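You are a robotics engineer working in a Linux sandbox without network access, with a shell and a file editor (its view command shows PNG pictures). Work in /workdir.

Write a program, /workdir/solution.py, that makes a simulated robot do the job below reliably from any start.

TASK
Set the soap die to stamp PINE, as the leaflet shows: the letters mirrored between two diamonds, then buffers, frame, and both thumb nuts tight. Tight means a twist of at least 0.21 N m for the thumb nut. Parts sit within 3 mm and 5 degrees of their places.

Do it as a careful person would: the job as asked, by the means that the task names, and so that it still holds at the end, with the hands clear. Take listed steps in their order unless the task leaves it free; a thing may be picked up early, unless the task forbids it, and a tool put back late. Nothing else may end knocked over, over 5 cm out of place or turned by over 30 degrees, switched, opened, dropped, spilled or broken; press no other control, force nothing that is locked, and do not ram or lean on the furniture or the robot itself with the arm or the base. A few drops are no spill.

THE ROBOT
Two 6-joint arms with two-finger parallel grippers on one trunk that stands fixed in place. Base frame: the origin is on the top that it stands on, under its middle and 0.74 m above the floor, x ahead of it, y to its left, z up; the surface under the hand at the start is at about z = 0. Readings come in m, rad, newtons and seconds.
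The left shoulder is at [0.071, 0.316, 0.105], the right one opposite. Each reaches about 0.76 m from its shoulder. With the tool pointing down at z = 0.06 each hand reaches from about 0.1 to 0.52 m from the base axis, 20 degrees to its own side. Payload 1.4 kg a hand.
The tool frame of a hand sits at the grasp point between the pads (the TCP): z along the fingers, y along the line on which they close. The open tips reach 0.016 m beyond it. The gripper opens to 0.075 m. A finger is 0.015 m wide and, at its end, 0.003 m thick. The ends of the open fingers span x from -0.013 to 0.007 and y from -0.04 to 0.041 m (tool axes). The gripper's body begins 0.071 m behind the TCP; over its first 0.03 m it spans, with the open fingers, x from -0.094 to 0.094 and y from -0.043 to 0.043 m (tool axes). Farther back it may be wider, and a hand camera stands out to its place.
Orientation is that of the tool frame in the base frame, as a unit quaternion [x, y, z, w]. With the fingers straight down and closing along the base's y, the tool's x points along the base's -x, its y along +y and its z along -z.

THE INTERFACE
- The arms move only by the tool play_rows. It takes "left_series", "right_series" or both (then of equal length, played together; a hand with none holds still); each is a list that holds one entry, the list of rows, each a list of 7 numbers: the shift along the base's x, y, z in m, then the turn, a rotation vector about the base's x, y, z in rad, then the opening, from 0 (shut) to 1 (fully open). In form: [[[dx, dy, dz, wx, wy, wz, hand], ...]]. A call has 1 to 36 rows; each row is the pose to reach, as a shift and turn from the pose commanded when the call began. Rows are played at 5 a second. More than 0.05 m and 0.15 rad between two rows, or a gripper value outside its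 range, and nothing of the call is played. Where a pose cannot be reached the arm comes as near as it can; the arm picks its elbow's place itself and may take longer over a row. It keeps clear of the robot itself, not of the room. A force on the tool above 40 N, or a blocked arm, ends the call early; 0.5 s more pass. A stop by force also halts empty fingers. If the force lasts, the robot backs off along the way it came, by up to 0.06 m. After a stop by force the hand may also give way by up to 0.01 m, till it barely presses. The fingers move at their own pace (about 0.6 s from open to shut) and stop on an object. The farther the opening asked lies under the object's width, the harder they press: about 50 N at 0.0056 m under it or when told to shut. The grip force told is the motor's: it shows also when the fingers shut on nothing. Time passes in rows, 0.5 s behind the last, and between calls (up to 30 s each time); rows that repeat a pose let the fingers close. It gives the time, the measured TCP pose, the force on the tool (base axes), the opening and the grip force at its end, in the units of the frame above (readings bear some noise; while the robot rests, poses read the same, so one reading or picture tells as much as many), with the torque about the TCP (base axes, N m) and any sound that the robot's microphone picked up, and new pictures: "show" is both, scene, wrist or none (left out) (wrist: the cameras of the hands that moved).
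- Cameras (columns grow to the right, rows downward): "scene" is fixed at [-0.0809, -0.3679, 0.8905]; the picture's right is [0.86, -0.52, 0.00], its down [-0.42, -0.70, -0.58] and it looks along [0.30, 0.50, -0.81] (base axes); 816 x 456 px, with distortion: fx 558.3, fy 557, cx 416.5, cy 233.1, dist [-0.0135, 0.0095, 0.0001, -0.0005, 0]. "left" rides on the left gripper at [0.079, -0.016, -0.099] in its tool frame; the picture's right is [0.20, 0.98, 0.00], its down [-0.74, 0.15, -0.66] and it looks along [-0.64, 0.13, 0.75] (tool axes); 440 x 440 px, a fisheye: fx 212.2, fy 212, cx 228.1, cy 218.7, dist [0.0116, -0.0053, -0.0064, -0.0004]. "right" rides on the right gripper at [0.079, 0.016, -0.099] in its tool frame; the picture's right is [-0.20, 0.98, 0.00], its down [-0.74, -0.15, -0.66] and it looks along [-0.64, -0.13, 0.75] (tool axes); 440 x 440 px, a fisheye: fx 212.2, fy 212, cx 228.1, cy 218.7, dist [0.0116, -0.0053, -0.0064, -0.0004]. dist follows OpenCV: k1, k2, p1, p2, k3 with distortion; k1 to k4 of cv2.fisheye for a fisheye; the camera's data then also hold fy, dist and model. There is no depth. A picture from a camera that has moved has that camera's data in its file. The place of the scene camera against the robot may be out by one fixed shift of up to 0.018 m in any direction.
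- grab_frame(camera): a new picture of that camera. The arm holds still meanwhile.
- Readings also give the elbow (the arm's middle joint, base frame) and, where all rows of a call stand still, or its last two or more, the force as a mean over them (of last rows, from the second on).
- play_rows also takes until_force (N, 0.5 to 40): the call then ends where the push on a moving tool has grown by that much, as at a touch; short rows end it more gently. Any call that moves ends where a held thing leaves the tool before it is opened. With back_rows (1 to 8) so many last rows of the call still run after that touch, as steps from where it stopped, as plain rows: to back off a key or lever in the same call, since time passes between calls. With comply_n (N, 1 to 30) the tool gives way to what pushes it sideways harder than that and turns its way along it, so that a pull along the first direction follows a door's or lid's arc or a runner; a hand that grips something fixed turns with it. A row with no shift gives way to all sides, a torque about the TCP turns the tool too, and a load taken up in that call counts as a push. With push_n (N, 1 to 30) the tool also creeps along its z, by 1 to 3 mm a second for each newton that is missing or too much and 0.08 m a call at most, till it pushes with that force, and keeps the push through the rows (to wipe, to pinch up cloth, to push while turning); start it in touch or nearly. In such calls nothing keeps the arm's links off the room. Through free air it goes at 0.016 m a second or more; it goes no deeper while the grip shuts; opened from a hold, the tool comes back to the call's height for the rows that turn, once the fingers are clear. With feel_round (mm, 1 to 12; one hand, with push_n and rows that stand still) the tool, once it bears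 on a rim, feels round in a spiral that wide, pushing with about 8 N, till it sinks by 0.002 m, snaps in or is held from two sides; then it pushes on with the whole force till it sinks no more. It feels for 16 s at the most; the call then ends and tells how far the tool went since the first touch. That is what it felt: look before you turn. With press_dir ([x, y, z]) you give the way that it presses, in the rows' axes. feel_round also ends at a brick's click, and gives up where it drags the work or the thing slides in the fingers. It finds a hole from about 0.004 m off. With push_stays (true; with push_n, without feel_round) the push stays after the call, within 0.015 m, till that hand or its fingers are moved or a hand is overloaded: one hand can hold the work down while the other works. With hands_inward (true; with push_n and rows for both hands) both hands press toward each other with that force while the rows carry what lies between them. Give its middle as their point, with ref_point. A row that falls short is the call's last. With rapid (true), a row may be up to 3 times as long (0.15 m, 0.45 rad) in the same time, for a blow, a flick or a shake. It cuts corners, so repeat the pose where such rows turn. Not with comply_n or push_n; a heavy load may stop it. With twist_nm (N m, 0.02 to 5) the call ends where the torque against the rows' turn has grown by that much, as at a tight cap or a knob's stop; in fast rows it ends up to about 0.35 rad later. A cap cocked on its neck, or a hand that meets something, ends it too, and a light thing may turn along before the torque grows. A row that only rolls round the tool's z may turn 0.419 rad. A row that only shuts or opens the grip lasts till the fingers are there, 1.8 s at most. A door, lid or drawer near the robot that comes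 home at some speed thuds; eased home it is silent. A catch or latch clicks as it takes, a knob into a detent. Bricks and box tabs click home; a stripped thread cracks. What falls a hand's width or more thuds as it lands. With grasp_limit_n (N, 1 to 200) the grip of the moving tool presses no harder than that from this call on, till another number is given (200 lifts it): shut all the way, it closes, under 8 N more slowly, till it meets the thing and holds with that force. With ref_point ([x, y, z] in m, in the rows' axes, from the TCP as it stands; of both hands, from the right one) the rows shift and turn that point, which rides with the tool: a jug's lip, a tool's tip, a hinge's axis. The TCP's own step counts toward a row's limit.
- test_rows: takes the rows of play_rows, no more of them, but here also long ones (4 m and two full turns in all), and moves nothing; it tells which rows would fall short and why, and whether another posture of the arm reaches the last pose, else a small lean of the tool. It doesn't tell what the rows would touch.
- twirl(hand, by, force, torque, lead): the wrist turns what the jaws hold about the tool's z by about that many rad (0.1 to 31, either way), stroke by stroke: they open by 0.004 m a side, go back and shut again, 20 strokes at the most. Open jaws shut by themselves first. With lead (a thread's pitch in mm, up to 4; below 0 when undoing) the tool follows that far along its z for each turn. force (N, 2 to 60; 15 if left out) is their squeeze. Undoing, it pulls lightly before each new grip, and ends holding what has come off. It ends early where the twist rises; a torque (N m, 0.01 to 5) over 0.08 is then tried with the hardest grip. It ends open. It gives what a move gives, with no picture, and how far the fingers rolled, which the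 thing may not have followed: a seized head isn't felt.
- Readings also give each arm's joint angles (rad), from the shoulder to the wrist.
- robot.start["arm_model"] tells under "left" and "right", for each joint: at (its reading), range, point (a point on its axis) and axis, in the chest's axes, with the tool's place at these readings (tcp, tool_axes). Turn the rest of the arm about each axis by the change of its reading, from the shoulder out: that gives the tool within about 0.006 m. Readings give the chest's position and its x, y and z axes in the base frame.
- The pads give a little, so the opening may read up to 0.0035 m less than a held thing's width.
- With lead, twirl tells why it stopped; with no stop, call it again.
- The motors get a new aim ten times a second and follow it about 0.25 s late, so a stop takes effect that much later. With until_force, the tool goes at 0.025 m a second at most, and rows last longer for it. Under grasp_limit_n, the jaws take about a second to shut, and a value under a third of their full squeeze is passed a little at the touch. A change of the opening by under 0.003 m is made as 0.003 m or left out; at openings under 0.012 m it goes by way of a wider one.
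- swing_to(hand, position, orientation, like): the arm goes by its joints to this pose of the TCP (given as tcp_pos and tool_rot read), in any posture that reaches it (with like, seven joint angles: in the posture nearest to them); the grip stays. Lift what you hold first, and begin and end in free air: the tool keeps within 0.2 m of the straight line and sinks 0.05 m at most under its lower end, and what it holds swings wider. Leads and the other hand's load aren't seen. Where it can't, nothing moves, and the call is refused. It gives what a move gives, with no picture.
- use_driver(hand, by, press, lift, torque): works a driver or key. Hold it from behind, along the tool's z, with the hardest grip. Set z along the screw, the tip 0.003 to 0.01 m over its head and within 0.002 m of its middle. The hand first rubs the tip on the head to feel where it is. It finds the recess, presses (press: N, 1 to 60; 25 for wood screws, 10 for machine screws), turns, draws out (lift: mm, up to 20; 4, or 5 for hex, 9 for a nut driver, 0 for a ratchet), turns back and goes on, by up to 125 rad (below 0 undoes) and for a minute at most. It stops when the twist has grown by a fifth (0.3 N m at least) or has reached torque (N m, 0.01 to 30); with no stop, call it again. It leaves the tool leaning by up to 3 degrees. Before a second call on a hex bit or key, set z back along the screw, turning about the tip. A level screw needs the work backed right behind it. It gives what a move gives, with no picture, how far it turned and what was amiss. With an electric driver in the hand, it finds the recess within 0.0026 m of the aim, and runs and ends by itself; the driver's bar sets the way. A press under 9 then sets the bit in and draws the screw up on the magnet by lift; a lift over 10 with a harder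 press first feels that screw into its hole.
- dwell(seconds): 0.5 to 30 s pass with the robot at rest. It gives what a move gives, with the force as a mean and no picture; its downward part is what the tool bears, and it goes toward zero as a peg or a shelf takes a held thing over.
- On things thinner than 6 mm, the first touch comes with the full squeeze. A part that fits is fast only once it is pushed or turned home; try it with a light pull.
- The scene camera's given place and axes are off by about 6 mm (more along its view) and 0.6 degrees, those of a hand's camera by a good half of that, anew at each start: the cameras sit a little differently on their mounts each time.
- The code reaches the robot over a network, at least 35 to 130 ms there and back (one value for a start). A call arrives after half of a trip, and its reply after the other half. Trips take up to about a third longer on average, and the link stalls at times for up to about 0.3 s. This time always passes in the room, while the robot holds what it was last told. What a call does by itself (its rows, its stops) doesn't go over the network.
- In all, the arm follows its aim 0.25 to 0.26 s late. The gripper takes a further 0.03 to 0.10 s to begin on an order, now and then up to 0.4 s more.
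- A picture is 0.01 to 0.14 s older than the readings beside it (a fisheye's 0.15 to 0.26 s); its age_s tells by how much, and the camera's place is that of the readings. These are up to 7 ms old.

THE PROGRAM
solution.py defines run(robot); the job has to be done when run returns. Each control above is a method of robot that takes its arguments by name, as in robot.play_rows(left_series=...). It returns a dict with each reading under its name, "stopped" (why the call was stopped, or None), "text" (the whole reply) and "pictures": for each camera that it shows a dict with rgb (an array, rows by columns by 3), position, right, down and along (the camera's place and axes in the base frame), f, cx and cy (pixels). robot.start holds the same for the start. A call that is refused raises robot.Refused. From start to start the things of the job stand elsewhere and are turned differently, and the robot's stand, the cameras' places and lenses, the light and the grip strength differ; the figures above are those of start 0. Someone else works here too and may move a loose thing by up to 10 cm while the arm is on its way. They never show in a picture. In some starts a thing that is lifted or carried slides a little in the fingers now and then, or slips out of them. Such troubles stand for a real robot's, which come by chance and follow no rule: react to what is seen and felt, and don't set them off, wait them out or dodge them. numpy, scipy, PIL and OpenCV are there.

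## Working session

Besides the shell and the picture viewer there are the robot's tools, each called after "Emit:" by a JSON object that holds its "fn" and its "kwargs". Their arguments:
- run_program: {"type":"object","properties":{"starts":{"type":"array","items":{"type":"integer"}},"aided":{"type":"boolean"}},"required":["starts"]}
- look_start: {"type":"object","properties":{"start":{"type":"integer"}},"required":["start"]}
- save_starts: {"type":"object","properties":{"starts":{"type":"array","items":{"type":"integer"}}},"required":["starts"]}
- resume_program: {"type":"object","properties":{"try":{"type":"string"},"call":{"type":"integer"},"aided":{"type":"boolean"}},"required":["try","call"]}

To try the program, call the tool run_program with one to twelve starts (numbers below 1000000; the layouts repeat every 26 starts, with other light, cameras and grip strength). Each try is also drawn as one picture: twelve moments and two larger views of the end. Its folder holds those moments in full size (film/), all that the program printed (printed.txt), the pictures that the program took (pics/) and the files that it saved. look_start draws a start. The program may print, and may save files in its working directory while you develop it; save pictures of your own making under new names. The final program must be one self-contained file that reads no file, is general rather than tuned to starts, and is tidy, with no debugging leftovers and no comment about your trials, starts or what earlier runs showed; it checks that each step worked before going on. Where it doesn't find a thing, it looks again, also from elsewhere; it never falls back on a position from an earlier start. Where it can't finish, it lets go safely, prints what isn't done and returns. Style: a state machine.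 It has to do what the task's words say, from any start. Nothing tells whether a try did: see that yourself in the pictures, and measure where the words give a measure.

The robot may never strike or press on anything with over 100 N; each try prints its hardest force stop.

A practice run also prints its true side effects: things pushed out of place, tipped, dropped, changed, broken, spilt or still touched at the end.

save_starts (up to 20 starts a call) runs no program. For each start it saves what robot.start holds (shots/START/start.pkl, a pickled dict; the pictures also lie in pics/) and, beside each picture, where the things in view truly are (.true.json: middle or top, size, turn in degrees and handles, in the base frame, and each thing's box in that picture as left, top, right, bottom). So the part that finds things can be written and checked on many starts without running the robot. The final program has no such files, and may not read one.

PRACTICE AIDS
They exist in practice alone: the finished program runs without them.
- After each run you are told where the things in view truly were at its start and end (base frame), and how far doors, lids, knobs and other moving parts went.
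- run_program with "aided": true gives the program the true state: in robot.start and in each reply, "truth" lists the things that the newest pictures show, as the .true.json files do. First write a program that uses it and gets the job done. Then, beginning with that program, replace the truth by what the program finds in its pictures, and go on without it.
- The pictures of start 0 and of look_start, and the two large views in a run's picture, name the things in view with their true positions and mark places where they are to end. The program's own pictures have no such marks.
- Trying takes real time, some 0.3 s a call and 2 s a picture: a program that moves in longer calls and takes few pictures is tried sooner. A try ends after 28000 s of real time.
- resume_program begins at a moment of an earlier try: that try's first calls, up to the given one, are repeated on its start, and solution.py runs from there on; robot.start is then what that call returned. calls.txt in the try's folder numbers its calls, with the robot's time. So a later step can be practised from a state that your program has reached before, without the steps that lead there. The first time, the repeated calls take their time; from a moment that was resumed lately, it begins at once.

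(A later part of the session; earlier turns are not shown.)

```bash
cd /workdir && cat src/10_geometry.py src/20_arm.py src/30_view.py src/40_shapes.py
```

```text
import contextlib
import itertools
from dataclasses import dataclass

import cv2
import numpy as np
from scipy.spatial.transform import Rotation

DEG = np.pi / 180
MM = 1e-3
X, Y, Z = np.eye(3)


# ---------------------------------------------------------------- geometry

def unit(v):
    return v / (np.linalg.norm(v, axis=-1, keepdims=True) + 1e-12)


def rot(vector):
    return Rotation.from_rotvec(vector).as_matrix()


def pose(rotation=np.eye(3), place=(0, 0, 0)):
    """A 4x4 pose, or a stack of them."""
    rotation = np.asarray(rotation)
    T = np.zeros(rotation.shape[:-2] + (4, 4))
    T[..., :3, :3], T[..., :3, 3], T[..., 3, 3] = rotation, place, 1
    return T


def flat(x=0.0, y=0.0, z=0.0, yaw=0.0):
    return pose(rot(Z * yaw), (x, y, z))


def inv(T):
    back = np.swapaxes(T[..., :3, :3], -1, -2)
    return pose(back, -(back @ T[..., :3, 3:])[..., 0])


def apply(T, points):
    return np.asarray(points) @ T[:3, :3].T + T[:3, 3]


def heading(T):
    return np.arctan2(T[1, 0], T[0, 0])


def wrap(angle, period=2 * np.pi):
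    return (angle + period / 2) % period - period / 2


def lean(T):
    return np.arccos(np.clip(T[..., 2, 2], -1, 1))


def moved(T, step):
    """T shifted by step[:3] and turned about its own origin by step[3:], in base axes."""
    step = np.asarray(step, float)
    return pose(rot(step[..., 3:]) @ T[..., :3, :3], T[..., :3, 3] + step[..., :3])


def shifted(T, shift):
    return pose(T[..., :3, :3], T[..., :3, 3] + shift)


def step_to(A, B):
    """The step for which moved(A, step) is B."""
    turn = Rotation.from_matrix(B[..., :3, :3] @ np.swapaxes(A[..., :3, :3], -1, -2)).as_rotvec()
    return np.concatenate([B[..., :3, 3] - A[..., :3, 3], turn], -1)


def upright(T, z):
    """T laid level at the height z, with its heading kept."""
    return flat(T[0, 3], T[1, 3], z, heading(T))


def spread(shift_mm, turn_deg, axes=np.eye(3)):
    """The covariance of a step, from its standard deviations along and about the given axes."""
    deviations = np.r_[np.broadcast_to(shift_mm, 3) * MM, np.broadcast_to(turn_deg, 3) * DEG]
    both = np.kron(np.eye(2), axes)
    return both @ np.diag(deviations ** 2) @ both.T


def lever(offset):
    """The matrix that carries a small step over to a point at this offset."""
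    M = np.eye(6)
    M[:3, 3:] = np.cross(np.eye(3), offset).T
    return M


# ---------------------------------------------------------------- the arms

SIDES = ('left', 'right')
JOINTS = [0, 1, 3, 4, 5, 6]
FULL_OPENING = 0.075
FRICTION_LAG = np.array([0.25, 0.7, 0.6, 0.45, 0.35, 0.3]) * DEG
JOINT_MARGIN = np.array([5, 5, 3, 2, 5, 3]) * DEG
LEAST_ELBOW_BEND = 38 * DEG

# How an arm truly stands against its readings: the usual size and the spread of each error.
OFFSET, SAG, PLAY, STAND, MOUNT = (slice(first, first + 6) for first in range(0, 30, 6))
ERROR_UNITS = np.r_[[DEG] * 18, ([MM] * 3 + [DEG] * 3) * 2]
ERROR_MEAN = ERROR_UNITS * np.ravel([(0, 0.4, 0.8, 0.5, 0, 0),
                                     (0, 0.06, -0.13, 0.76, 0.85, 0),
                                     (0.06, 0.01, 0, 0.01, 0.04, 0.03),
                                     (0, 0, 0, -0.05, -1.3, 0),
                                     (0, 0, 0, 0, 0, 0)])
ERROR_SPREAD = ERROR_UNITS * np.ravel([(0.6, 0.8, 0.6, 2.7, 2, 3.5),
                                       (0.01, 0.035, 0.08, 0.22, 0.6, 0.01),
                                       (0.05, 0.02, 0.02, 0.02, 0.04, 0.04),
                                       (0.6, 0.6, 0.6, 0.2, 0.35, 0.01),
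                                       (3, 3, 6, 0.4, 0.4, 0.4)])
HOME = np.array([0, 25, 75, 81, 90, 0]) * DEG


def camera_pose(picture):
    axes = np.array([picture['right'], picture['down'], picture['along']]).T
    return pose(Rotation.from_matrix(axes).as_matrix(), picture['position'])


class Arm:
    """The kinematics of one arm, its learnt errors, and what it was last told and read."""

    def __init__(self, start, side):
        model, chest = start['arm_model'][side], np.array(start['chest position'])
        self.side = side
        self.zero = np.array(model['at'])[JOINTS]
        self.limits = np.array(model['range'])[JOINTS].T
        self.points = np.array(model['point'])[JOINTS] + chest
        self.axes = unit(np.array(model['axis'])[JOINTS])
        self.skews = np.array([np.cross(np.eye(3), axis) for axis in self.axes])
        self.tool0 = pose(Rotation.from_matrix(np.array(model['tool_axes']).T).as_matrix(), model['tcp'] + chest)
        self.foot = self.points[0]
        self.home, self.home_load = self.chain(HOME)[0][:3, 3], self.load(HOME)
        self.errors = ERROR_MEAN.copy()
        self.read(start)
        self.command, self.grip = self.q.copy(), FULL_OPENING
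        self.given_mount = inv(self.chain(self.q)[0]) @ camera_pose(start['pictures'][side])
        self.white, self.barred, self.droop = None, [], np.zeros(6)

    def chain(self, q):
        """The tool's pose as read, and each joint's axis and point, for one or many postures."""
        turn = (q - self.zero)[..., None, None]
        R = np.eye(3) + np.sin(turn) * self.skews + (1 - np.cos(turn)) * (self.skews @ self.skews)
        links = pose(R, self.points - (R @ self.points[..., None])[..., 0])
        for i in range(1, 6):
            links[..., i, :, :] = links[..., i - 1, :, :] @ links[..., i, :, :]
        axes = (links[..., :3, :3] @ self.axes[..., None])[..., 0]
        points = (links[..., :3, :3] @ self.points[..., None])[..., 0] + links[..., :3, 3]
        return links[..., 5, :, :] @ self.tool0, axes, points

    def jacobian(self, q):
        T, axes, points = self.chain(q)
        return T, np.swapaxes(np.concatenate([np.cross(axes, T[..., None, :3, 3] - points), axes], -1), -1, -2)

    def load(self, q):
        """The torque that the arm's own weight puts on each joint."""
        T, axes, p = self.chain(q)
        p = np.moveaxis(p, -2, 0)
        masses = ((1.4, (p[1] + p[2]) / 2, 1), (1.0, (p[2] + p[3]) / 2, 2), (0.45, p[4], 3),
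                  (0.75, 0.6 * p[5] + 0.4 * T[..., :3, 3], 5))
        moments = sum(np.cross(centre - p, -9.81 * mass * Z).T * (np.arange(6) <= last)
                      for mass, centre, last in masses)
        return (np.moveaxis(moments.T, 0, -2) * axes).sum(-1)

    def stand(self, errors):
        """How the whole arm is displaced: such that the TCP of its home posture is nearly where it reads."""
        R, bent = rot(errors[STAND][3:]), self.chain(HOME + errors[OFFSET] + errors[SAG] * self.home_load)[0]
        return pose(R, self.home + errors[STAND][:3] - R @ bent[:3, 3])

    def tool_at(self, q, play=0.0, errors=None, load=None):
        """Where the tool truly is when the joints read q."""
        e = self.errors if errors is None else errors
        load = self.load(q) if load is None else load
        return self.stand(e) @ self.chain(q + e[OFFSET] + e[SAG] * load + e[PLAY] * play)[0]

    def mount(self, errors=None):
        return self.given_mount @ moved(np.eye(4), (self.errors if errors is None else errors)[MOUNT])

    @property
    def play(self):
        return np.tanh((self.q - self.command) / 0.004)

    @property
    def tool(self):
        return self.tool_at(self.q, self.play)

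    def solve(self, T):
        """The joint readings that put the tool at T (one pose or many), and whether it is in reach."""
        goal = inv(self.stand(self.errors)) @ T
        q = np.zeros(T.shape[:-2] + (6,)) + [0, 0.3, 1.5, 1.2, np.pi / 2, 0]
        azimuth = self.azimuth(goal[..., :3, 3])
        q[..., 0] = azimuth * self.axes[0, 2]
        q[..., 5] = wrap(np.arctan2(-goal[..., 0, 1], goal[..., 1, 1]) - azimuth)
        for _ in range(25):
            now, J = self.jacobian(q)
            miss = step_to(now, goal)
            Jt = np.swapaxes(J, -1, -2)
            change = np.linalg.solve(Jt @ J + 2e-5 * np.eye(6), Jt @ miss[..., None])[..., 0]
            q = q + change / np.maximum(1, np.abs(change).max(-1, keepdims=True) / 0.4)
            if np.abs(miss).max() < 1e-5:
                break
        q[..., 5] = wrap(q[..., 5])
        true = q
        for _ in range(3):
            q = true - self.errors[OFFSET] - self.errors[SAG] * self.load(q)
        inside = (q > self.limits[0] + JOINT_MARGIN) & (q < self.limits[1] - JOINT_MARGIN)
        return q, inside.all(-1) & (q[..., 2] > LEAST_ELBOW_BEND) & (np.abs(miss).max(-1) < 3e-4)

    def learn_droop(self, q):
        """Takes in how far the joints came to rest from a posture that they were sent to through free air."""
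        self.droop = np.clip(self.droop + 0.3 * np.clip(self.q - q, -FRICTION_LAG, FRICTION_LAG), -FRICTION_LAG, FRICTION_LAG)

    def azimuth(self, place):
        return np.arctan2(place[..., 1] - self.foot[1], place[..., 0] - self.foot[0])

    def radius(self, place):
        return np.hypot(place[..., 1] - self.foot[1], place[..., 0] - self.foot[0])

    def read(self, reply):
        """Takes the joint angles from a reply and sharpens them with the finer reading of the TCP."""
        q = np.array(reply[f'{self.side}_joint angles'])[JOINTS]
        T, J = self.jacobian(q)
        told = pose(Rotation.from_quat(reply[f'{self.side}_tool_rot']).as_matrix(), reply[f'{self.side}_tcp_pos'])
        self.q = q + J.T @ np.linalg.solve(J @ J.T + np.diag([0.002] * 3 + [0.5] * 3), step_to(T, told))
        self.opening = reply[f'{self.side}_opening']

    def read_picture(self, picture):
        """Takes the joint angles from the camera's place that comes with a picture."""
        for _ in range(3):
            T, J = self.jacobian(self.q)
            self.q = self.q + np.linalg.solve(J, step_to(T, camera_pose(picture) @ inv(self.given_mount)))


def hand_down(place, yaw):
    """The tool pointing down at a place, closing across the direction yaw."""
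    return pose(rot(Z * yaw) @ np.diag([-1.0, 1, -1]), place)


# ---------------------------------------------------------------- pictures

FINGER_SECTIONS = ((0.0165, -0.005, 0.007, 0.003), (-0.012, -0.020, 0.012, 0.008),
                   (-0.056, -0.040, 0.018, 0.024), (-0.075, -0.040, 0.018, 0.024))
FINGER_TIPS = np.array([[0.0043, -0.039, 0.0153], [0.0043, 0.039, 0.0153]])
TABLE_COLOUR = np.array([220.0, 208.0, 168.0])


class View:
    """One picture of a hand camera, with the arm's state when it was taken."""

    def __init__(self, arm, picture):
        arm.read_picture(picture)
        self.arm, self.raw = arm, picture['rgb']
        self.focal = np.array([picture['f'], picture['fy']])
        self.centre = np.array([picture['cx'], picture['cy']])
        self.distortion = np.array(picture['dist'])
        self.q, self.play, self.opening = arm.q.copy(), arm.play, arm.opening
        self.load = arm.load(self.q)
        self._colour = self._clear = None
        self.update()

    def update(self):
        self.tool = self.arm.tool_at(self.q, self.play, load=self.load)
        self.camera = self.tool @ self.arm.mount()
        self.eye = self.camera[:3, 3]

    def _bend(self, angle):
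        return 1 + np.polyval(np.r_[self.distortion[::-1], 0], angle ** 2)

    def project_local(self, points):
        radius = np.hypot(points[..., 0], points[..., 1]) + 1e-12
        angle = np.arctan2(radius, points[..., 2])
        return points[..., :2] * (angle * self._bend(angle) / radius)[..., None] * self.focal + self.centre

    def project(self, points):
        return self.project_local(apply(inv(self.camera), points))

    def rays_local(self, pixels):
        plane = (np.asarray(pixels, float) - self.centre) / self.focal
        radius = np.linalg.norm(plane, axis=-1, keepdims=True) + 1e-12
        angle = radius
        for _ in range(6):
            angle = radius / self._bend(angle)
        return np.concatenate([plane * np.sin(angle) / radius, np.cos(angle)], -1)

    def ground(self, pixels, z):
        """Where the rays of these pixels meet the level z."""
        rays = self.rays_local(pixels) @ self.camera[:3, :3].T
        return self.eye + rays * (z - self.eye[2]) / np.minimum(rays[..., 2:], -1e-3)

    @property
    def colour(self):
        """The picture with the camera's colour cast taken out, so that the table has its usual colour."""
        if self._colour is None:
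            self._colour = (self.raw * (TABLE_COLOUR / self.arm.white)).astype(np.float32)
        return self._colour

    @property
    def clear(self):
        """Which pixels lie inside the lens's circle and beside the hand."""
        if self._clear is None:
            rows, columns = np.indices(self.raw.shape[:2])
            rays = self.rays_local(np.dstack([columns, rows])[::4, ::4])
            in_tool = rays @ self.arm.mount()[:3, :3].T
            free = (rays[..., 2] > np.cos(62 * DEG)) & (np.arctan2(-in_tool[..., 0], in_tool[..., 2]) < 60 * DEG)
            mask = cv2.resize(free.astype(np.uint8), rows.shape[::-1], interpolation=cv2.INTER_NEAREST)
            for side in (-1, 1):
                rings = [[(x, side * (self.opening / 2 + y), z) for x in (x0, x1) for y in (0, thick)]
                         for z, x0, x1, thick in FINGER_SECTIONS]
                for a, b in zip(rings, rings[1:]):
                    corners = self.project_local(apply(inv(self.arm.mount()), np.array(a + b)))
                    cv2.fillConvexPoly(mask, cv2.convexHull(np.round(corners).astype(np.int32)), 0)
            self._clear = cv2.erode(mask, np.ones((5, 5), np.uint8), borderValue=0)
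        return self._clear

    def sample(self, image, pixels, how=cv2.INTER_LINEAR):
        grid = pixels.astype(np.float32).reshape(-1, pixels.shape[-2], 2)
        return cv2.remap(image, grid, None, how).reshape(pixels.shape[:-1] + image.shape[2:])

    def sees(self, points, blockers=()):
        """Which of these points are in the picture, hidden neither by the hand nor by a blocking body."""
        seen = self.sample(self.clear, self.project(points), cv2.INTER_NEAREST) > 0
        for body in blockers:
            seen &= ~body.hides(self.eye, points)
        return seen

    def forget_pixels(self):
        self._colour = self._clear = None


# ---------------------------------------------------------------- the things and their edges

# Mixes of red, green and blue that fall off across an edge, from the face to what lies beyond it;
# the last one may rise as well.
NONE, BRIGHT, DARK, GREY, STRIPE, RUBBER, BLUE, BLUE_RIM, BRASS, BROWN, GLYPH, EITHER = range(12)
CONTRASTS = np.array([(0, 0, 0), (0.3, 0.4, 0.3), (-0.3, -0.4, -0.3), (-0.5, -0.5, 1), (0.7, -0.7, 0),
                      (0.5, -0.8, 0), (-0.7, 0, 0.7), (-0.9, 0, 0.4), (-1, 2, -1.2), (0.45, 0, -0.9),
                      (0.2, 0.5, 0), (0.3, 0.4, 0)], np.float32)


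def rectangle(half_x, half_y, y=0.0):
    return np.array([(-half_x, y - half_y), (half_x, y - half_y), (half_x, y + half_y), (-half_x, y + half_y)])


def circle(radius, x=0.0, corners=24):
    turn = np.arange(corners) * 2 * np.pi / corners
    return np.c_[x + radius * np.cos(turn), radius * np.sin(turn)]


def edge(a, b, face, side, contrasts, step):
    """Sample points of an edge between two faces: place, direction, both normals and three contrasts,
    which apply when only the first face, only the second or both are turned to the camera."""
    length = np.linalg.norm(b - a)
    count = max(1, int(round(length / step)) - 1)
    share = np.arange(1, count + 1)[:, None] / (count + 1)
    return np.hstack([a + share * (b - a), np.tile(np.r_[(b - a) / length, face, side, contrasts], (count, 1))])


def outline(corners, z, face, contrasts, step):
    """The edges of a level polygon; what it bounds lies to the left of its sides."""
    points = np.c_[corners, np.full(len(corners), z)]
    return np.vstack([edge(a, b, face, unit(np.cross(b - a, Z)), contrasts, step)
                      for a, b in zip(points, np.roll(points, -1, 0))])


def mark(corners, z, contrast, step, face=Z):
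    return outline(corners, z, face, (contrast, NONE, contrast), step)


def prism(corners, bottom, top, contrasts, step):
    """The edges of an upright prism; the contrasts are those of its caps' edges."""
    points = np.c_[corners, np.zeros(len(corners))]
    normals = unit(np.cross(np.roll(points, -1, 0) - points, Z))
    posts = [edge(p + bottom * Z, p + top * Z, before, after, (contrasts[1], contrasts[1], NONE), step)
             for p, before, after in zip(points, np.roll(normals, 1, 0), normals)]
    return np.vstack([outline(corners, top, Z, contrasts, step), outline(corners, bottom, -Z, contrasts, step)] + posts)


@dataclass(eq=False)
class Shape:
    name: str
    half: np.ndarray
    edges: np.ndarray
    round: bool = False


@dataclass(eq=False)
class Body:
    """A thing of a known shape; T is the pose of its middle."""
    shape: Shape
    T: np.ndarray
    sure: bool = True

    @property
    def place(self):
        return self.T[:3, 3]

    def hides(self, eye, points, margin=1.2 * MM):
        """Which of the points lie behind this body, seen from the eye."""
        back = inv(self.T)
        start, way = apply(back, eye), (points - eye) @ self.T[:3, :3]
        half = self.shape.half + margin
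        with np.errstate(divide='ignore', invalid='ignore'):
            ends = np.stack([(-half - start) / way, (half - start) / way])
        enter, leave = ends.min(0).max(-1), ends.max(0).min(-1)
        return (enter < leave) & (leave > 0) & (enter < 1)

    def distance(self, points):
        """How far the points are outside this body (below zero: inside)."""
        local = np.abs((points - self.place) @ self.T[:3, :3])
        if self.shape.round:
            local = np.stack([np.hypot(local[..., 0], local[..., 1]), 0 * local[..., 1], local[..., 2]], -1)
        over = local - self.shape.half
        return np.linalg.norm(np.maximum(over, 0), axis=-1) + np.minimum(over.max(-1), 0)


def lug_end(way):
    """The outer edges of a lug at the die's foot; the upper one counts only where the die does not hide it."""
    a, b = (0.152 * way + y * Y - DIE_TOP * Z for y in (-0.011, 0.011))
    return np.vstack([edge(a + 0.0046 * Z, b + 0.0046 * Z, unit(0.85 * way + Z), way, (GREY, NONE, NONE), 1.5 * MM),
                      edge(a, b, -Z, way, (NONE, GREY, NONE), 1.5 * MM)])


DIE_HEIGHT = 0.020
DIE_TOP = DIE_HEIGHT / 2
STRIPE_Y = -0.03375
STUD_X, STUD_TOP = 0.100, 0.052
DIE = Shape('die', np.array([0.130, 0.040, DIE_TOP]), np.vstack([
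    outline(rectangle(0.130, 0.0403, 0.0004), DIE_TOP, Z, (GREY, NONE, NONE), 3 * MM),
    mark(rectangle(0.080, 0.00295, STRIPE_Y), DIE_TOP, STRIPE, 3 * MM),
    mark(rectangle(0.0774, 0.0162), DIE_TOP, DARK, 2.5 * MM), lug_end(X), lug_end(-X)]))
TRAY_FLOOR = 0.005
TRAY = Shape('tray', np.array([0.100, 0.110, 0.006]),
             prism(rectangle(0.100, 0.110), -0.006, 0.006, (BROWN, BROWN, NONE), 4 * MM))
BOARD = Shape('peg board', np.array([0.110, 0.022, 0.004]),
              prism(rectangle(0.110, 0.022), -0.004, 0.004, (BROWN, BROWN, NONE), 3 * MM))
LEAFLET = Shape('leaflet', np.array([0.230, 0.100, 0.150]), None)
LEAFLET_LEAN = 20 * DEG
PEG = Shape('peg', np.array([0.003, 0.003, 0.008]), None, True)
STUD = Shape('stud', np.array([0.004, 0.004, 0.016]), None, True)
FRAME = Shape('frame', np.array([0.118, 0.027, 0.003]), np.vstack(
    [prism(rectangle(0.118, 0.027), -0.003, 0.003, (BLUE_RIM, BLUE_RIM, NONE), 3 * MM),
     mark(rectangle(0.078, 0.0165)[::-1], 0.003, BLUE, 3 * MM)]
    + [mark(circle(0.005, x, 12)[::-1], 0.003, BLUE, 3 * MM) for x in (-0.1, 0.1)]))
BUFFER = Shape('buffer', np.array([0.011, 0.011, 0.006]), np.vstack(
    [prism(circle(0.011), -0.006, 0.006, (RUBBER, RUBBER, NONE), 1.5 * MM)]
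    + [mark(circle(0.0043, 0, 12)[::-1], 0.006 * side, RUBBER, 1.5 * MM, side * Z) for side in (-1, 1)]), True)
NUT = Shape('thumb nut', np.array([0.015, 0.015, 0.0075]), np.vstack(
    [prism(circle(0.0148), -0.002, 0.0075, (BRASS, BROWN, EITHER), 1.5 * MM),
     mark(circle(0.0042, 0, 12)[::-1], 0.0075, BRIGHT, 1.5 * MM)]), True)


def glyph_outlines(w=8.4, h=11.45, t=4.25):
    """The outlines of the mirrored glyphs on upright blocks, in mm."""
    v, g, m = w - t, h - t, t / 2
    return {
        'diamond': [[(0, -9.85), (7.55, 0), (0, 9.85), (-7.55, 0)]],
        'P': [[(v, -h), (w, -h), (w, h), (-4.75, h), (-w, 8.55), (-w, -0.25), (-4.75, -3.1), (v, -3.1)],
              [(-v, 1.1), (-v, g), (v, g), (v, 1.1)]],
        'I': [[(-5.5, -h), (5.5, -h), (5.5, -g), (m, -g), (m, g), (5.5, g), (5.5, h), (-5.5, h), (-5.5, g),
               (-m, g), (-m, -g), (-5.5, -g)]],
        'N': [[(-w, -h), (-v, -h), (v, 3), (v, -h), (w, -h), (w, h), (v, h), (-v, -3), (-v, h), (-w, h)]],
        'E': [[(-w, -h), (w, -h), (w, h), (-w, h), (-w, g), (v, g), (v, m), (-6.4, m), (-6.4, -m), (v, -m),
               (v, -g), (-w, -g)]],
        'L': [[(-w, -h), (w, -h), (w, h), (v, h), (v, -g), (-w, -g)]],
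        'T': [[(-m, -h), (m, -h), (m, g), (w, g), (w, h), (-w, h), (-w, g), (-m, g)]],
        'H': [[(-w, -h), (-v, -h), (-v, -m), (v, -m), (v, -h), (w, -h), (w, h), (v, h), (v, m), (-v, m),
               (-v, h), (-w, h)]]}


GLYPHS = glyph_outlines()
BLOCK_HALF = np.array([0.011, 0.015, 0.014])
BLOCKS = {name: Shape(name, BLOCK_HALF, np.vstack(
    [prism(rectangle(0.0111, 0.0149), -0.0124, 0.0116, (NONE, BROWN, NONE), 2 * MM),
     mark(rectangle(0.0103, 0.0144), 0.0117, DARK, 2.5 * MM)]
    + [mark(np.array(corners) * MM, 0.014, GLYPH, 1.6 * MM) for corners in outlines]))
    for name, outlines in GLYPHS.items()}
```

```bash
cd /workdir && cat src/45_fit.py src/50_calibration.py src/60_finding.py
```

```text
# ---------------------------------------------------------------- fitting a shape to pictures

EDGE_NOISE, EDGE_BIAS = 0.9, 0.25
LOOSE = spread(12, 4)


@dataclass
class Fit:
    T: np.ndarray
    information: np.ndarray
    support: float
    count: int

    def good(self, support, count):
        return self.support >= support and self.count >= count


def match_edges(view, edges, T, reach, blockers):
    """For the edge points that the view should show: where the picture has the edge, and how clearly."""
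    eye = apply(inv(T), view.eye)
    towards = unit(eye - edges[:, :3])
    first, second = (towards * edges[:, 6:9]).sum(1) > 0, (towards * edges[:, 9:12]).sum(1) > 0
    contrast = np.select([first & second, first, second], [edges[:, 14], edges[:, 12], edges[:, 13]]).astype(int)
    keep = (contrast != NONE) & view.sees(apply(T, edges[:, :3]), blockers)
    edges, contrast = edges[keep], contrast[keep]
    if not len(edges):
        return None
    at, ahead, beyond = view.project(apply(T, edges[:, :3] + 1e-4 * np.stack(
        [0 * edges[:, :3], edges[:, 3:6], edges[:, 9:12]])))
    along = unit(ahead - at)
    normal = along[:, ::-1] * [1, -1]
    normal *= np.sign((normal * (beyond - at)).sum(1))[:, None]
    offsets = np.arange(-reach - 1.5, reach + 1.6, 0.5)
    pixels = at[:, None] + offsets[:, None] * normal[:, None] + np.array([-1, 0, 1])[:, None, None, None] * along[:, None]
    colours = view.sample(view.colour, pixels, cv2.INTER_CUBIC).mean(0)
    gain = np.clip(100 / (colours.mean((1, 2)) + 1), 1, 2)
    profile = (colours * CONTRASTS[contrast][:, None]).sum(-1) * gain[:, None]
    fall = profile[:, :-2] - profile[:, 2:]
    fall = (fall[:, :-2] + 2 * fall[:, 1:-1] + fall[:, 2:]) / 4
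    fall[contrast == EITHER] = np.abs(fall[contrast == EITHER])
    before, here, after, offsets = fall[:, :-2], fall[:, 1:-1], fall[:, 2:], offsets[3:-3]
    peaks = np.where((here >= before) & (here > after), here, 0)
    best = np.arange(len(edges)), np.argmax(peaks * np.exp(-0.5 * (offsets / reach) ** 2), 1)
    bend = np.minimum(before[best] - 2 * here[best] + after[best], -1e-6)
    offset = offsets[best[1]] + 0.5 * np.clip(0.5 * (before[best] - after[best]) / bend, -1, 1)
    return edges[:, :3], at + offset[:, None] * normal, normal, np.clip((peaks[best] - 3) / 5, 0, 1), contrast


def edge_misses(view, T, points, found, normal):
    """How many pixels each edge point is off, and how that changes with a step of T."""
    world = apply(T, points)
    pixels = view.project(world + 1e-5 * np.vstack([np.zeros(3), np.eye(3)])[:, None])
    miss = ((pixels - found) * normal).sum(-1)
    slope = (miss[1:] - miss[0]).T / 1e-5
    return miss[0], np.hstack([slope, np.cross(world - T[:3, 3], slope)])


def fit(shape, guess, views, prior, blockers=(), reaches=(6, 3, 2), start=None):
    """The pose near the guess (whose covariance is prior) at which the shape's edges meet the pictures'."""
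    T, stiffness = guess if start is None else start, np.linalg.inv(prior)
    information, hits = np.zeros((6, 6)), np.zeros(0)
    for reach in reaches:
        matches = [(view, match_edges(view, shape.edges, T, reach, blockers)) for view in views]
        for width in np.maximum(reach * np.array([0.6, 0.36, 0.22]), 0.7):
            information, pull, hits = np.zeros((6, 6)), -stiffness @ step_to(guess, T), np.zeros(0)
            for view, match in matches:
                if match is not None:
                    miss, J = edge_misses(view, T, *match[:3])
                    weight = match[3] / (1 + (miss / width) ** 2) ** 2 / EDGE_NOISE ** 2
                    kinds = np.eye(len(CONTRASTS))[match[4]] * weight[:, None]
                    shared = J.T @ kinds / (kinds.sum(0) + EDGE_BIAS ** -2)
                    gain = J.T * weight - shared @ kinds.T
                    information += gain @ J
                    pull -= gain @ miss
                    hits = np.r_[hits, match[3] * np.exp(-0.5 * (miss / 0.8) ** 2)]
            T = moved(T, np.linalg.solve(information + stiffness, pull))
    return Fit(T, information, hits.mean() if len(hits) else 0.0, len(hits))


# ---------------------------------------------------------------- learning the arms' errors

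MODEL_NOISE = spread(0.45, 0.2)


def table_white(views):
    """The colour that the table has in this camera."""
    pixels = np.vstack([view.raw[view.clear > 0][::7] for view in views]).astype(float)
    pixels = pixels[(pixels[:, 1] > 0.8 * pixels[:, 0]) & (pixels[:, 2] > 0.5 * pixels[:, 0]) & (pixels[:, 1] > 90)]
    return np.median(pixels[pixels[:, 1] > np.percentile(pixels[:, 1], 30)], 0)


def find_finger_tips(views):
    """The pixels of both open finger tips, which stay dark while the background changes."""
    brightest = np.max([view.raw[..., 1] for view in views], 0).astype(np.float32)
    view, tips = views[0], []
    for tip in FINGER_TIPS:
        end, root = view.project_local(apply(inv(view.arm.given_mount), [tip, tip * [1, 1.1, 0] - 0.004 * Z]))
        left, top = int(end[0]) - 22, int(end[1]) - 18
        patch = cv2.resize(brightest[top:top + 48, left:left + 44], None, fx=8, fy=8, interpolation=cv2.INTER_CUBIC)
        dark = (patch < np.percentile(patch, [5, 55]).mean()).astype(np.uint8)
        _, labels, stats, _ = cv2.connectedComponentsWithStats(dark)
        rows, columns = np.nonzero(labels == 1 + np.argmax(stats[1:, cv2.CC_STAT_AREA]))
        pixels = (np.c_[columns, rows] + 0.5) / 8 - 0.5 + (left, top)
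        advance = pixels @ unit(end - root)
        tips.append(pixels[advance > advance.max() - 2].mean(0))
    return np.array(tips)


class Calibration:
    """Fits both arms' errors, and the places of large things at rest, to all pictures of those things."""

    def __init__(self, arms):
        self.arms = arms
        self.sightings = {arm: [] for arm in arms}
        self.tips = {}
        self.covariance = np.diag(np.tile(ERROR_SPREAD, len(arms)) ** 2)

    def add(self, view, body, found):
        carry = lever(found.T[:3, 3] - view.tool[:3, 3])
        noise = np.linalg.inv(found.information + np.linalg.inv(LOOSE) / 4) + carry @ MODEL_NOISE @ carry.T
        self.sightings[view.arm].append((view, body, inv(view.camera) @ found.T, np.linalg.inv(np.linalg.cholesky(noise))))

    def arm_misses(self, arm, errors, places):
        """The weighted misses of one arm's sightings, and those of its finger tips."""
        views, bodies, seen, weights = zip(*self.sightings[arm])
        q, play, load = (np.array([getattr(view, name) for view in views]) for name in ('q', 'play', 'load'))
        cameras = arm.tool_at(q, play, errors, load) @ arm.mount(errors)
        steps = step_to(cameras @ np.array(seen), np.array([places[body] for body in bodies]))
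        return (np.array(weights) @ steps[..., None])[..., 0]

    def solve(self, rounds=3):
        bodies = list(dict.fromkeys(sighting[1] for arm in self.arms for sighting in self.sightings[arm]))
        size = len(ERROR_MEAN)
        spreads = np.r_[np.tile(ERROR_SPREAD, len(self.arms)), np.ones(3 * len(bodies))]
        for _ in range(rounds):
            H = np.diag(spreads ** -2.0)
            pull = np.r_[np.concatenate([ERROR_MEAN - arm.errors for arm in self.arms]), np.zeros(3 * len(bodies))]
            pull /= spreads ** 2
            for k, arm in enumerate(self.arms):
                columns = np.r_[k * size:(k + 1) * size, len(self.arms) * size:len(spreads)]
                for misses in (self._sighting_misses, self._tip_misses):
                    miss = misses(arm, bodies, np.zeros(len(columns)))
                    if not miss.size:
                        continue
                    J = np.stack([(misses(arm, bodies, step) - miss).ravel() / 1e-6
                                  for step in 1e-6 * np.eye(len(columns))], 1)
                    weight = np.repeat(1 / (1 + (miss ** 2).mean(1) / 6), miss.shape[1])
                    H[np.ix_(columns, columns)] += J.T @ (J * weight[:, None])
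                    pull[columns] -= J.T @ (weight * miss.ravel())
            self.covariance = np.linalg.inv(H)
            change = self.covariance @ pull
            for k, arm in enumerate(self.arms):
                arm.errors = arm.errors + change[k * size:(k + 1) * size]
            for body, (dx, dy, turn) in zip(bodies, change[len(self.arms) * size:].reshape(-1, 3)):
                body.T = moved(body.T, (dx, dy, 0, 0, 0, turn))

    def _sighting_misses(self, arm, bodies, step):
        if not self.sightings[arm]:
            return np.zeros(0)
        size = len(ERROR_MEAN)
        places = {body: moved(body.T, (dx, dy, 0, 0, 0, turn)) if dx or dy or turn else body.T
                  for body, (dx, dy, turn) in zip(bodies, step[size:].reshape(-1, 3))}
        return self.arm_misses(arm, arm.errors + step[:size], places)

    def _tip_misses(self, arm, bodies, step):
        if arm not in self.tips:
            return np.zeros(0)
        view, pixels = self.tips[arm]
        mount = arm.mount(arm.errors + step[:len(ERROR_MEAN)])
        return (view.project_local(apply(inv(mount), FINGER_TIPS)) - pixels).reshape(1, -1) / 0.5


# ---------------------------------------------------------------- finding things

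def patches(view, mask, z, least):
    """The patches of a pixel mask, laid on the level z: middle, heading, length, width and points of each."""
    count, labels, stats, _ = cv2.connectedComponentsWithStats((mask & (view.clear > 0)).astype(np.uint8))
    for label in np.nonzero(stats[:, cv2.CC_STAT_AREA] >= least)[0]:
        if label == 0:
            continue
        points = view.ground(np.argwhere(labels == label)[:, ::-1], z)
        if np.linalg.norm(points - view.eye, axis=1).max() > 0.75:
            continue
        middle, sides, turn = cv2.minAreaRect(points[:, :2].astype(np.float32))
        turn = turn * DEG + (np.pi / 2 if sides[1] > sides[0] else 0)
        yield flat(*middle, z, turn), max(sides), min(sides), points


def best_fit(fits):
    return max(fits, key=lambda found: found.support * min(found.count, 150), default=None)


def find_die(view):
    """The die, from its red stripe."""
    red, green, blue = np.moveaxis(view.colour, -1, 0)
    stripe = (red > 1.6 * green) & (red > 90) & (green < 1.5 * blue + 8)
    return best_fit(fit(DIE, T @ flat(yaw=turn) @ flat(y=-STRIPE_Y, z=-DIE_TOP), [view], LOOSE, reaches=(8, 5, 3, 2, 2))
                    for T, length, width, _ in patches(view, stripe, DIE_HEIGHT, 60)
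                    if 0.135 < length < 0.19 and width < 0.016 for turn in (0, np.pi))


def find_frame(view):
    red, green, blue = np.moveaxis(view.colour, -1, 0)
    paint = (blue > 1.4 * red + 8) & (blue > 1.15 * green)
    return best_fit(fit(FRAME, shifted(T, -FRAME.half * Z), [view], LOOSE, reaches=(8, 5, 3, 2, 2))
                    for T, length, width, _ in patches(view, paint, 0.019, 250)
                    if 0.205 < length < 0.28 and 0.04 < width < 0.085)


def wood_mask(view):
    red, green, blue = np.moveaxis(view.colour, -1, 0)
    return cv2.morphologyEx((blue < 0.52 * red).astype(np.uint8), cv2.MORPH_CLOSE, np.ones((7, 7), np.uint8)) > 0


def find_tray(view):
    return best_fit(fit(TRAY, shifted(T, -TRAY.half * Z) @ flat(yaw=turn), [view], LOOSE, reaches=(10, 6, 3, 2, 2))
                    for T, length, width, _ in patches(view, wood_mask(view), 0.012, 2000)
                    if 0.205 < length < 0.26 and 0.187 < width < 0.235 for turn in (0, np.pi / 2))


def find_board(view):
    return best_fit(fit(BOARD, shifted(T, -BOARD.half * Z), [view], spread((15, 15, 1), (0.5, 0.5, 6)),
                        reaches=(12, 8, 5, 3, 2))
                    for T, length, width, _ in patches(view, wood_mask(view), 0.008, 600)
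                    if 0.205 < length < 0.275 and 0.038 < width < 0.085)


def find_leaflet(views, die):
    """The leaflet, from the line behind the die at which the table gives way to its bluer paper."""
    corner, cell = np.array([-0.45, 0]), 0.01
    cells = apply(die, np.dstack([corner + cell * np.moveaxis(np.indices((91, 41)), 0, -1), np.full((91, 41), -DIE_TOP)]))
    red, _, blue = np.moveaxis([view.sample(view.colour, view.project(cells)) for view in views], -1, 0)
    seen = (red > 100) & (red < 250) & [view.sees(cells) & (np.linalg.norm(cells - view.eye, axis=-1) < 0.6) for view in views]
    blueness = np.ma.array(np.clip(blue / (red + 1), 0.65, 0.92), mask=~seen).mean(0).filled(np.nan)
    guesses = np.mgrid[-0.16:0.16:17j, 0.07:0.3:47j, -26:26:27j].reshape(3, -1).T
    feet = pose(rot(guesses[:, 2:] * DEG * Z), guesses * [1, 1, 0])
    strip = np.mgrid[-0.2:0.2:21j, 0.005:0.025:3j].reshape(2, -1)

    def along(strip):
        places = feet[:, :2, :2] @ strip + feet[:, :2, 3:] - corner[:, None]
        return blueness[tuple(np.round(places[:, k] / cell).astype(int).clip(0, blueness.shape[k] - 1) for k in (0, 1))]

    foot = feet[np.argmax(np.nan_to_num(along(strip) - along(strip * [[1], [-1]])).mean(1))]
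    leaning = die @ foot @ pose(rot(-LEAFLET_LEAN * X), (0, -0.015, -DIE_TOP))
    return Body(LEAFLET, leaning @ flat(0, *LEAFLET.half[1:]))


def glyph_templates(turns=36, reach=18):
    """Each glyph on its plate at each turn, one sample a millimetre, and where the plate lies."""
    x, y = np.meshgrid(np.arange(-reach, reach + 1), np.arange(-reach, reach + 1))
    templates, plates = [], []
    for turn in np.arange(turns) * 2 * np.pi / turns:
        R = rot(Z * turn)[:2, :2]
        plates.append((np.abs(np.dstack([x, y]) @ R) < (10, 14)).all(-1).ravel())
        for outlines in GLYPHS.values():
            fine = np.zeros((4 * len(x),) * 2, np.float32)
            cv2.fillPoly(fine, [np.round((np.array(c) @ R.T + reach) * 4 + 1.5).astype(np.int32) for c in outlines], 1)
            drawn = cv2.GaussianBlur(cv2.resize(fine, x.shape, interpolation=cv2.INTER_AREA), (0, 0), 1.0).ravel()
            templates.append(unit((drawn - drawn[plates[-1]].mean()) * plates[-1]))
    return np.array(templates, np.float32), np.array(plates, np.float32)


GLYPH_TEMPLATES, GLYPH_PLATES = glyph_templates()


def level_grid(middle, half, z, step=MM):
    along = np.arange(-half, half + step / 2, step)
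    x, y = np.meshgrid(middle[0] + along, middle[1] + along)
    return np.dstack([x, y, np.full_like(x, z)])


def read_glyph(view, middle, z):
    """The glyph that matches best near a place on the level z: how well, its block's shape and pose."""
    patch = view.sample(view.colour, view.project(level_grid(middle, 0.025, z)))[..., 1]
    windows = np.lib.stride_tricks.sliding_window_view(patch, (37, 37)).reshape(-1, 37 * 37)
    variance = (windows ** 2) @ GLYPH_PLATES.T - (windows @ GLYPH_PLATES.T) ** 2 / GLYPH_PLATES.sum(1)
    match = windows @ GLYPH_TEMPLATES.T / np.sqrt(np.repeat(variance, len(GLYPHS), 1) + 2e4)
    row, column, turn, glyph = np.unravel_index(np.argmax(match), (15, 15, len(GLYPH_PLATES), len(GLYPHS)))
    T = flat(middle[0] + (column - 7) * MM, middle[1] + (row - 7) * MM, z - BLOCK_HALF[2],
             turn * 2 * np.pi / len(GLYPH_PLATES))
    return match.max(), list(BLOCKS.values())[glyph], T


def glyph_places(view, middle, half, z):
    """Places on the level z where the picture has yellow amid black."""
    grid = level_grid(middle, half, z, 2 * MM)
    pixels = view.project(grid)
    red, green, blue = np.moveaxis(view.sample(view.colour, pixels), -1, 0)
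    clear = view.sample(view.clear, pixels, cv2.INTER_NEAREST) > 0
    black = cv2.blur((clear & (red < 85) & (green > 0.7 * red - 8)).astype(np.float32), (13, 13))
    yellow = cv2.blur((clear & (green > 95) & (green > 0.76 * red)).astype(np.float32), (9, 9))
    score = cv2.GaussianBlur(np.minimum(black, 0.3) * np.minimum(yellow, 0.5), (0, 0), 2.5)
    return grid[(score > 0.02) & (score == cv2.dilate(score, np.ones((9, 9))))]


def rubber_mask(view):
    red, green, blue = np.moveaxis(view.colour, -1, 0)
    return (red > 2.9 * green) & (red > 50)


def brass_mask(view):
    smooth = cv2.GaussianBlur(view.colour, (0, 0), 0.8)
    red, green, blue = np.moveaxis(smooth, -1, 0)
    return (smooth @ CONTRASTS[BRASS] > 4 + 0.1 * red) & (red > 0.98 * green) & (red > 50)


def surfaces(shape):
    """The heights on which a loose part may stand: the table's and that of its own stand."""
    return np.array([0, {BUFFER: 0.008, NUT: 0.008, FRAME: 0.014}.get(shape, TRAY_FLOOR)])


def face_up(shape, T):
    """A buffer is the same either way up."""
    return T @ np.diag([1, -1, -1, 1]) if shape is BUFFER and T[2, 2] < 0 else T


def fit_level(shape, T, height, views, blockers=()):
    return fit(shape, upright(T, height), views, spread((5, 5, 0.4), (0.4, 0.4, 6)), blockers, (5, 3, 2, 2))


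def set_down(shape, found, views, blockers):
    """The fit of a part that stands level on a surface, where the pictures bear that out."""
    heights = surfaces(shape) + shape.half[2]
    height = heights[np.argmin(np.abs(heights - found.T[2, 3]))]
    if lean(found.T) < 12 * DEG and abs(height - found.T[2, 3]) < 4 * MM:
        level = fit_level(shape, found.T, height, views, blockers)
        if level.support > found.support - 0.06:
            return level
    return found


def fit_round(shape, place, views, blockers=()):
    """A round part near a place, whichever way it lies: upright, leaning or on its side."""
    ways = [(0, 0)] + [(40, k * 45) for k in range(8)] + [(90, k * 30) for k in range(6 if shape is BUFFER else 12)]
    fits = []
    for tip, turn in ways:
        guess = pose(rot(Z * turn * DEG) @ rot(Y * tip * DEG), place)
        fits.append(fit(shape, guess, views, spread((7, 7, 4), 15), blockers, (7, 4, 2, 2)))
        if fits[0].support > 0.72 and lean(fits[0].T) < 8 * DEG:
            break
    best = max(fits, key=lambda found: found.support)
    best.T = face_up(shape, best.T)
    return set_down(shape, best, views, blockers)


def fit_leaning(shape, T, views, blockers=()):
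    """A block or the frame near a pose, level or leaning a little."""
    tip = (8 if shape is FRAME else 22) * DEG
    guesses = [T] + [moved(T, (0, 0, 0, *(tip * way), 0)) for way in circle(1, corners=8)]
    fits = [fit(shape, guess, views, spread(7, 10), blockers, (8, 5, 3, 2, 2)) for guess in guesses]
    return set_down(shape, max(fits, key=lambda found: found.support), views, blockers)


def colour_mask(view, shape):
    return (rubber_mask if shape is BUFFER else brass_mask)(view).astype(np.uint8)


def has_colour(view, shape, T):
    """Whether a round part's face, where it is turned to the camera, has the part's colour."""
    facing = unit(view.eye - T[:3, 3]) @ T[:3, 2]
    ring = apply(T, np.c_[circle(0.7 * shape.half[0]), np.full(24, np.sign(facing) * shape.half[2])])
    shown = view.sample(colour_mask(view, shape), view.project(ring), cv2.INTER_NEAREST)[view.sees(ring)]
    return abs(facing) < 0.25 or (len(shown) > 8 and shown.mean() > 0.7)


def round_places(view, shape):
    """Where the picture has patches of a round part's colour and size."""
    mask = cv2.morphologyEx(colour_mask(view, shape), cv2.MORPH_OPEN, np.ones((2, 2), np.uint8)) > 0
    return [shifted(T, -0.006 * Z)[:3, 3] for T, length, width, _ in patches(view, mask, 0.018, 30)
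            if 1.1 < length / shape.half[0] < 3.8 and width > 0.009]


def find_blocks(view, middle, half):
    """The type blocks that stand upright in a square round a place."""
    blocks = []
    for place in glyph_places(view, middle, half, 0.032):
        match, shape, T = read_glyph(view, place, 0.032)
        if match > 0.78:
            found = fit(shape, T, [view], spread((5, 5, 6), (3, 3, 6)), reaches=(4, 3, 2, 2))
            if found.good(0.47, 60):
                blocks.append(Body(shape, found.T, sure=False))
    return blocks


def shows_table(view, points):
    """Which of these points have the colour of bare table."""
    red, green, blue = np.moveaxis(view.sample(view.colour, view.project(points)), -1, 0)
    return ((red > 70) & (np.abs(green / (red + 1) - 0.93) < 0.07) & (np.abs(blue / (red + 1) - 0.7) < 0.17)
            & (np.linalg.norm(points - view.eye, axis=-1) < 0.5))
```

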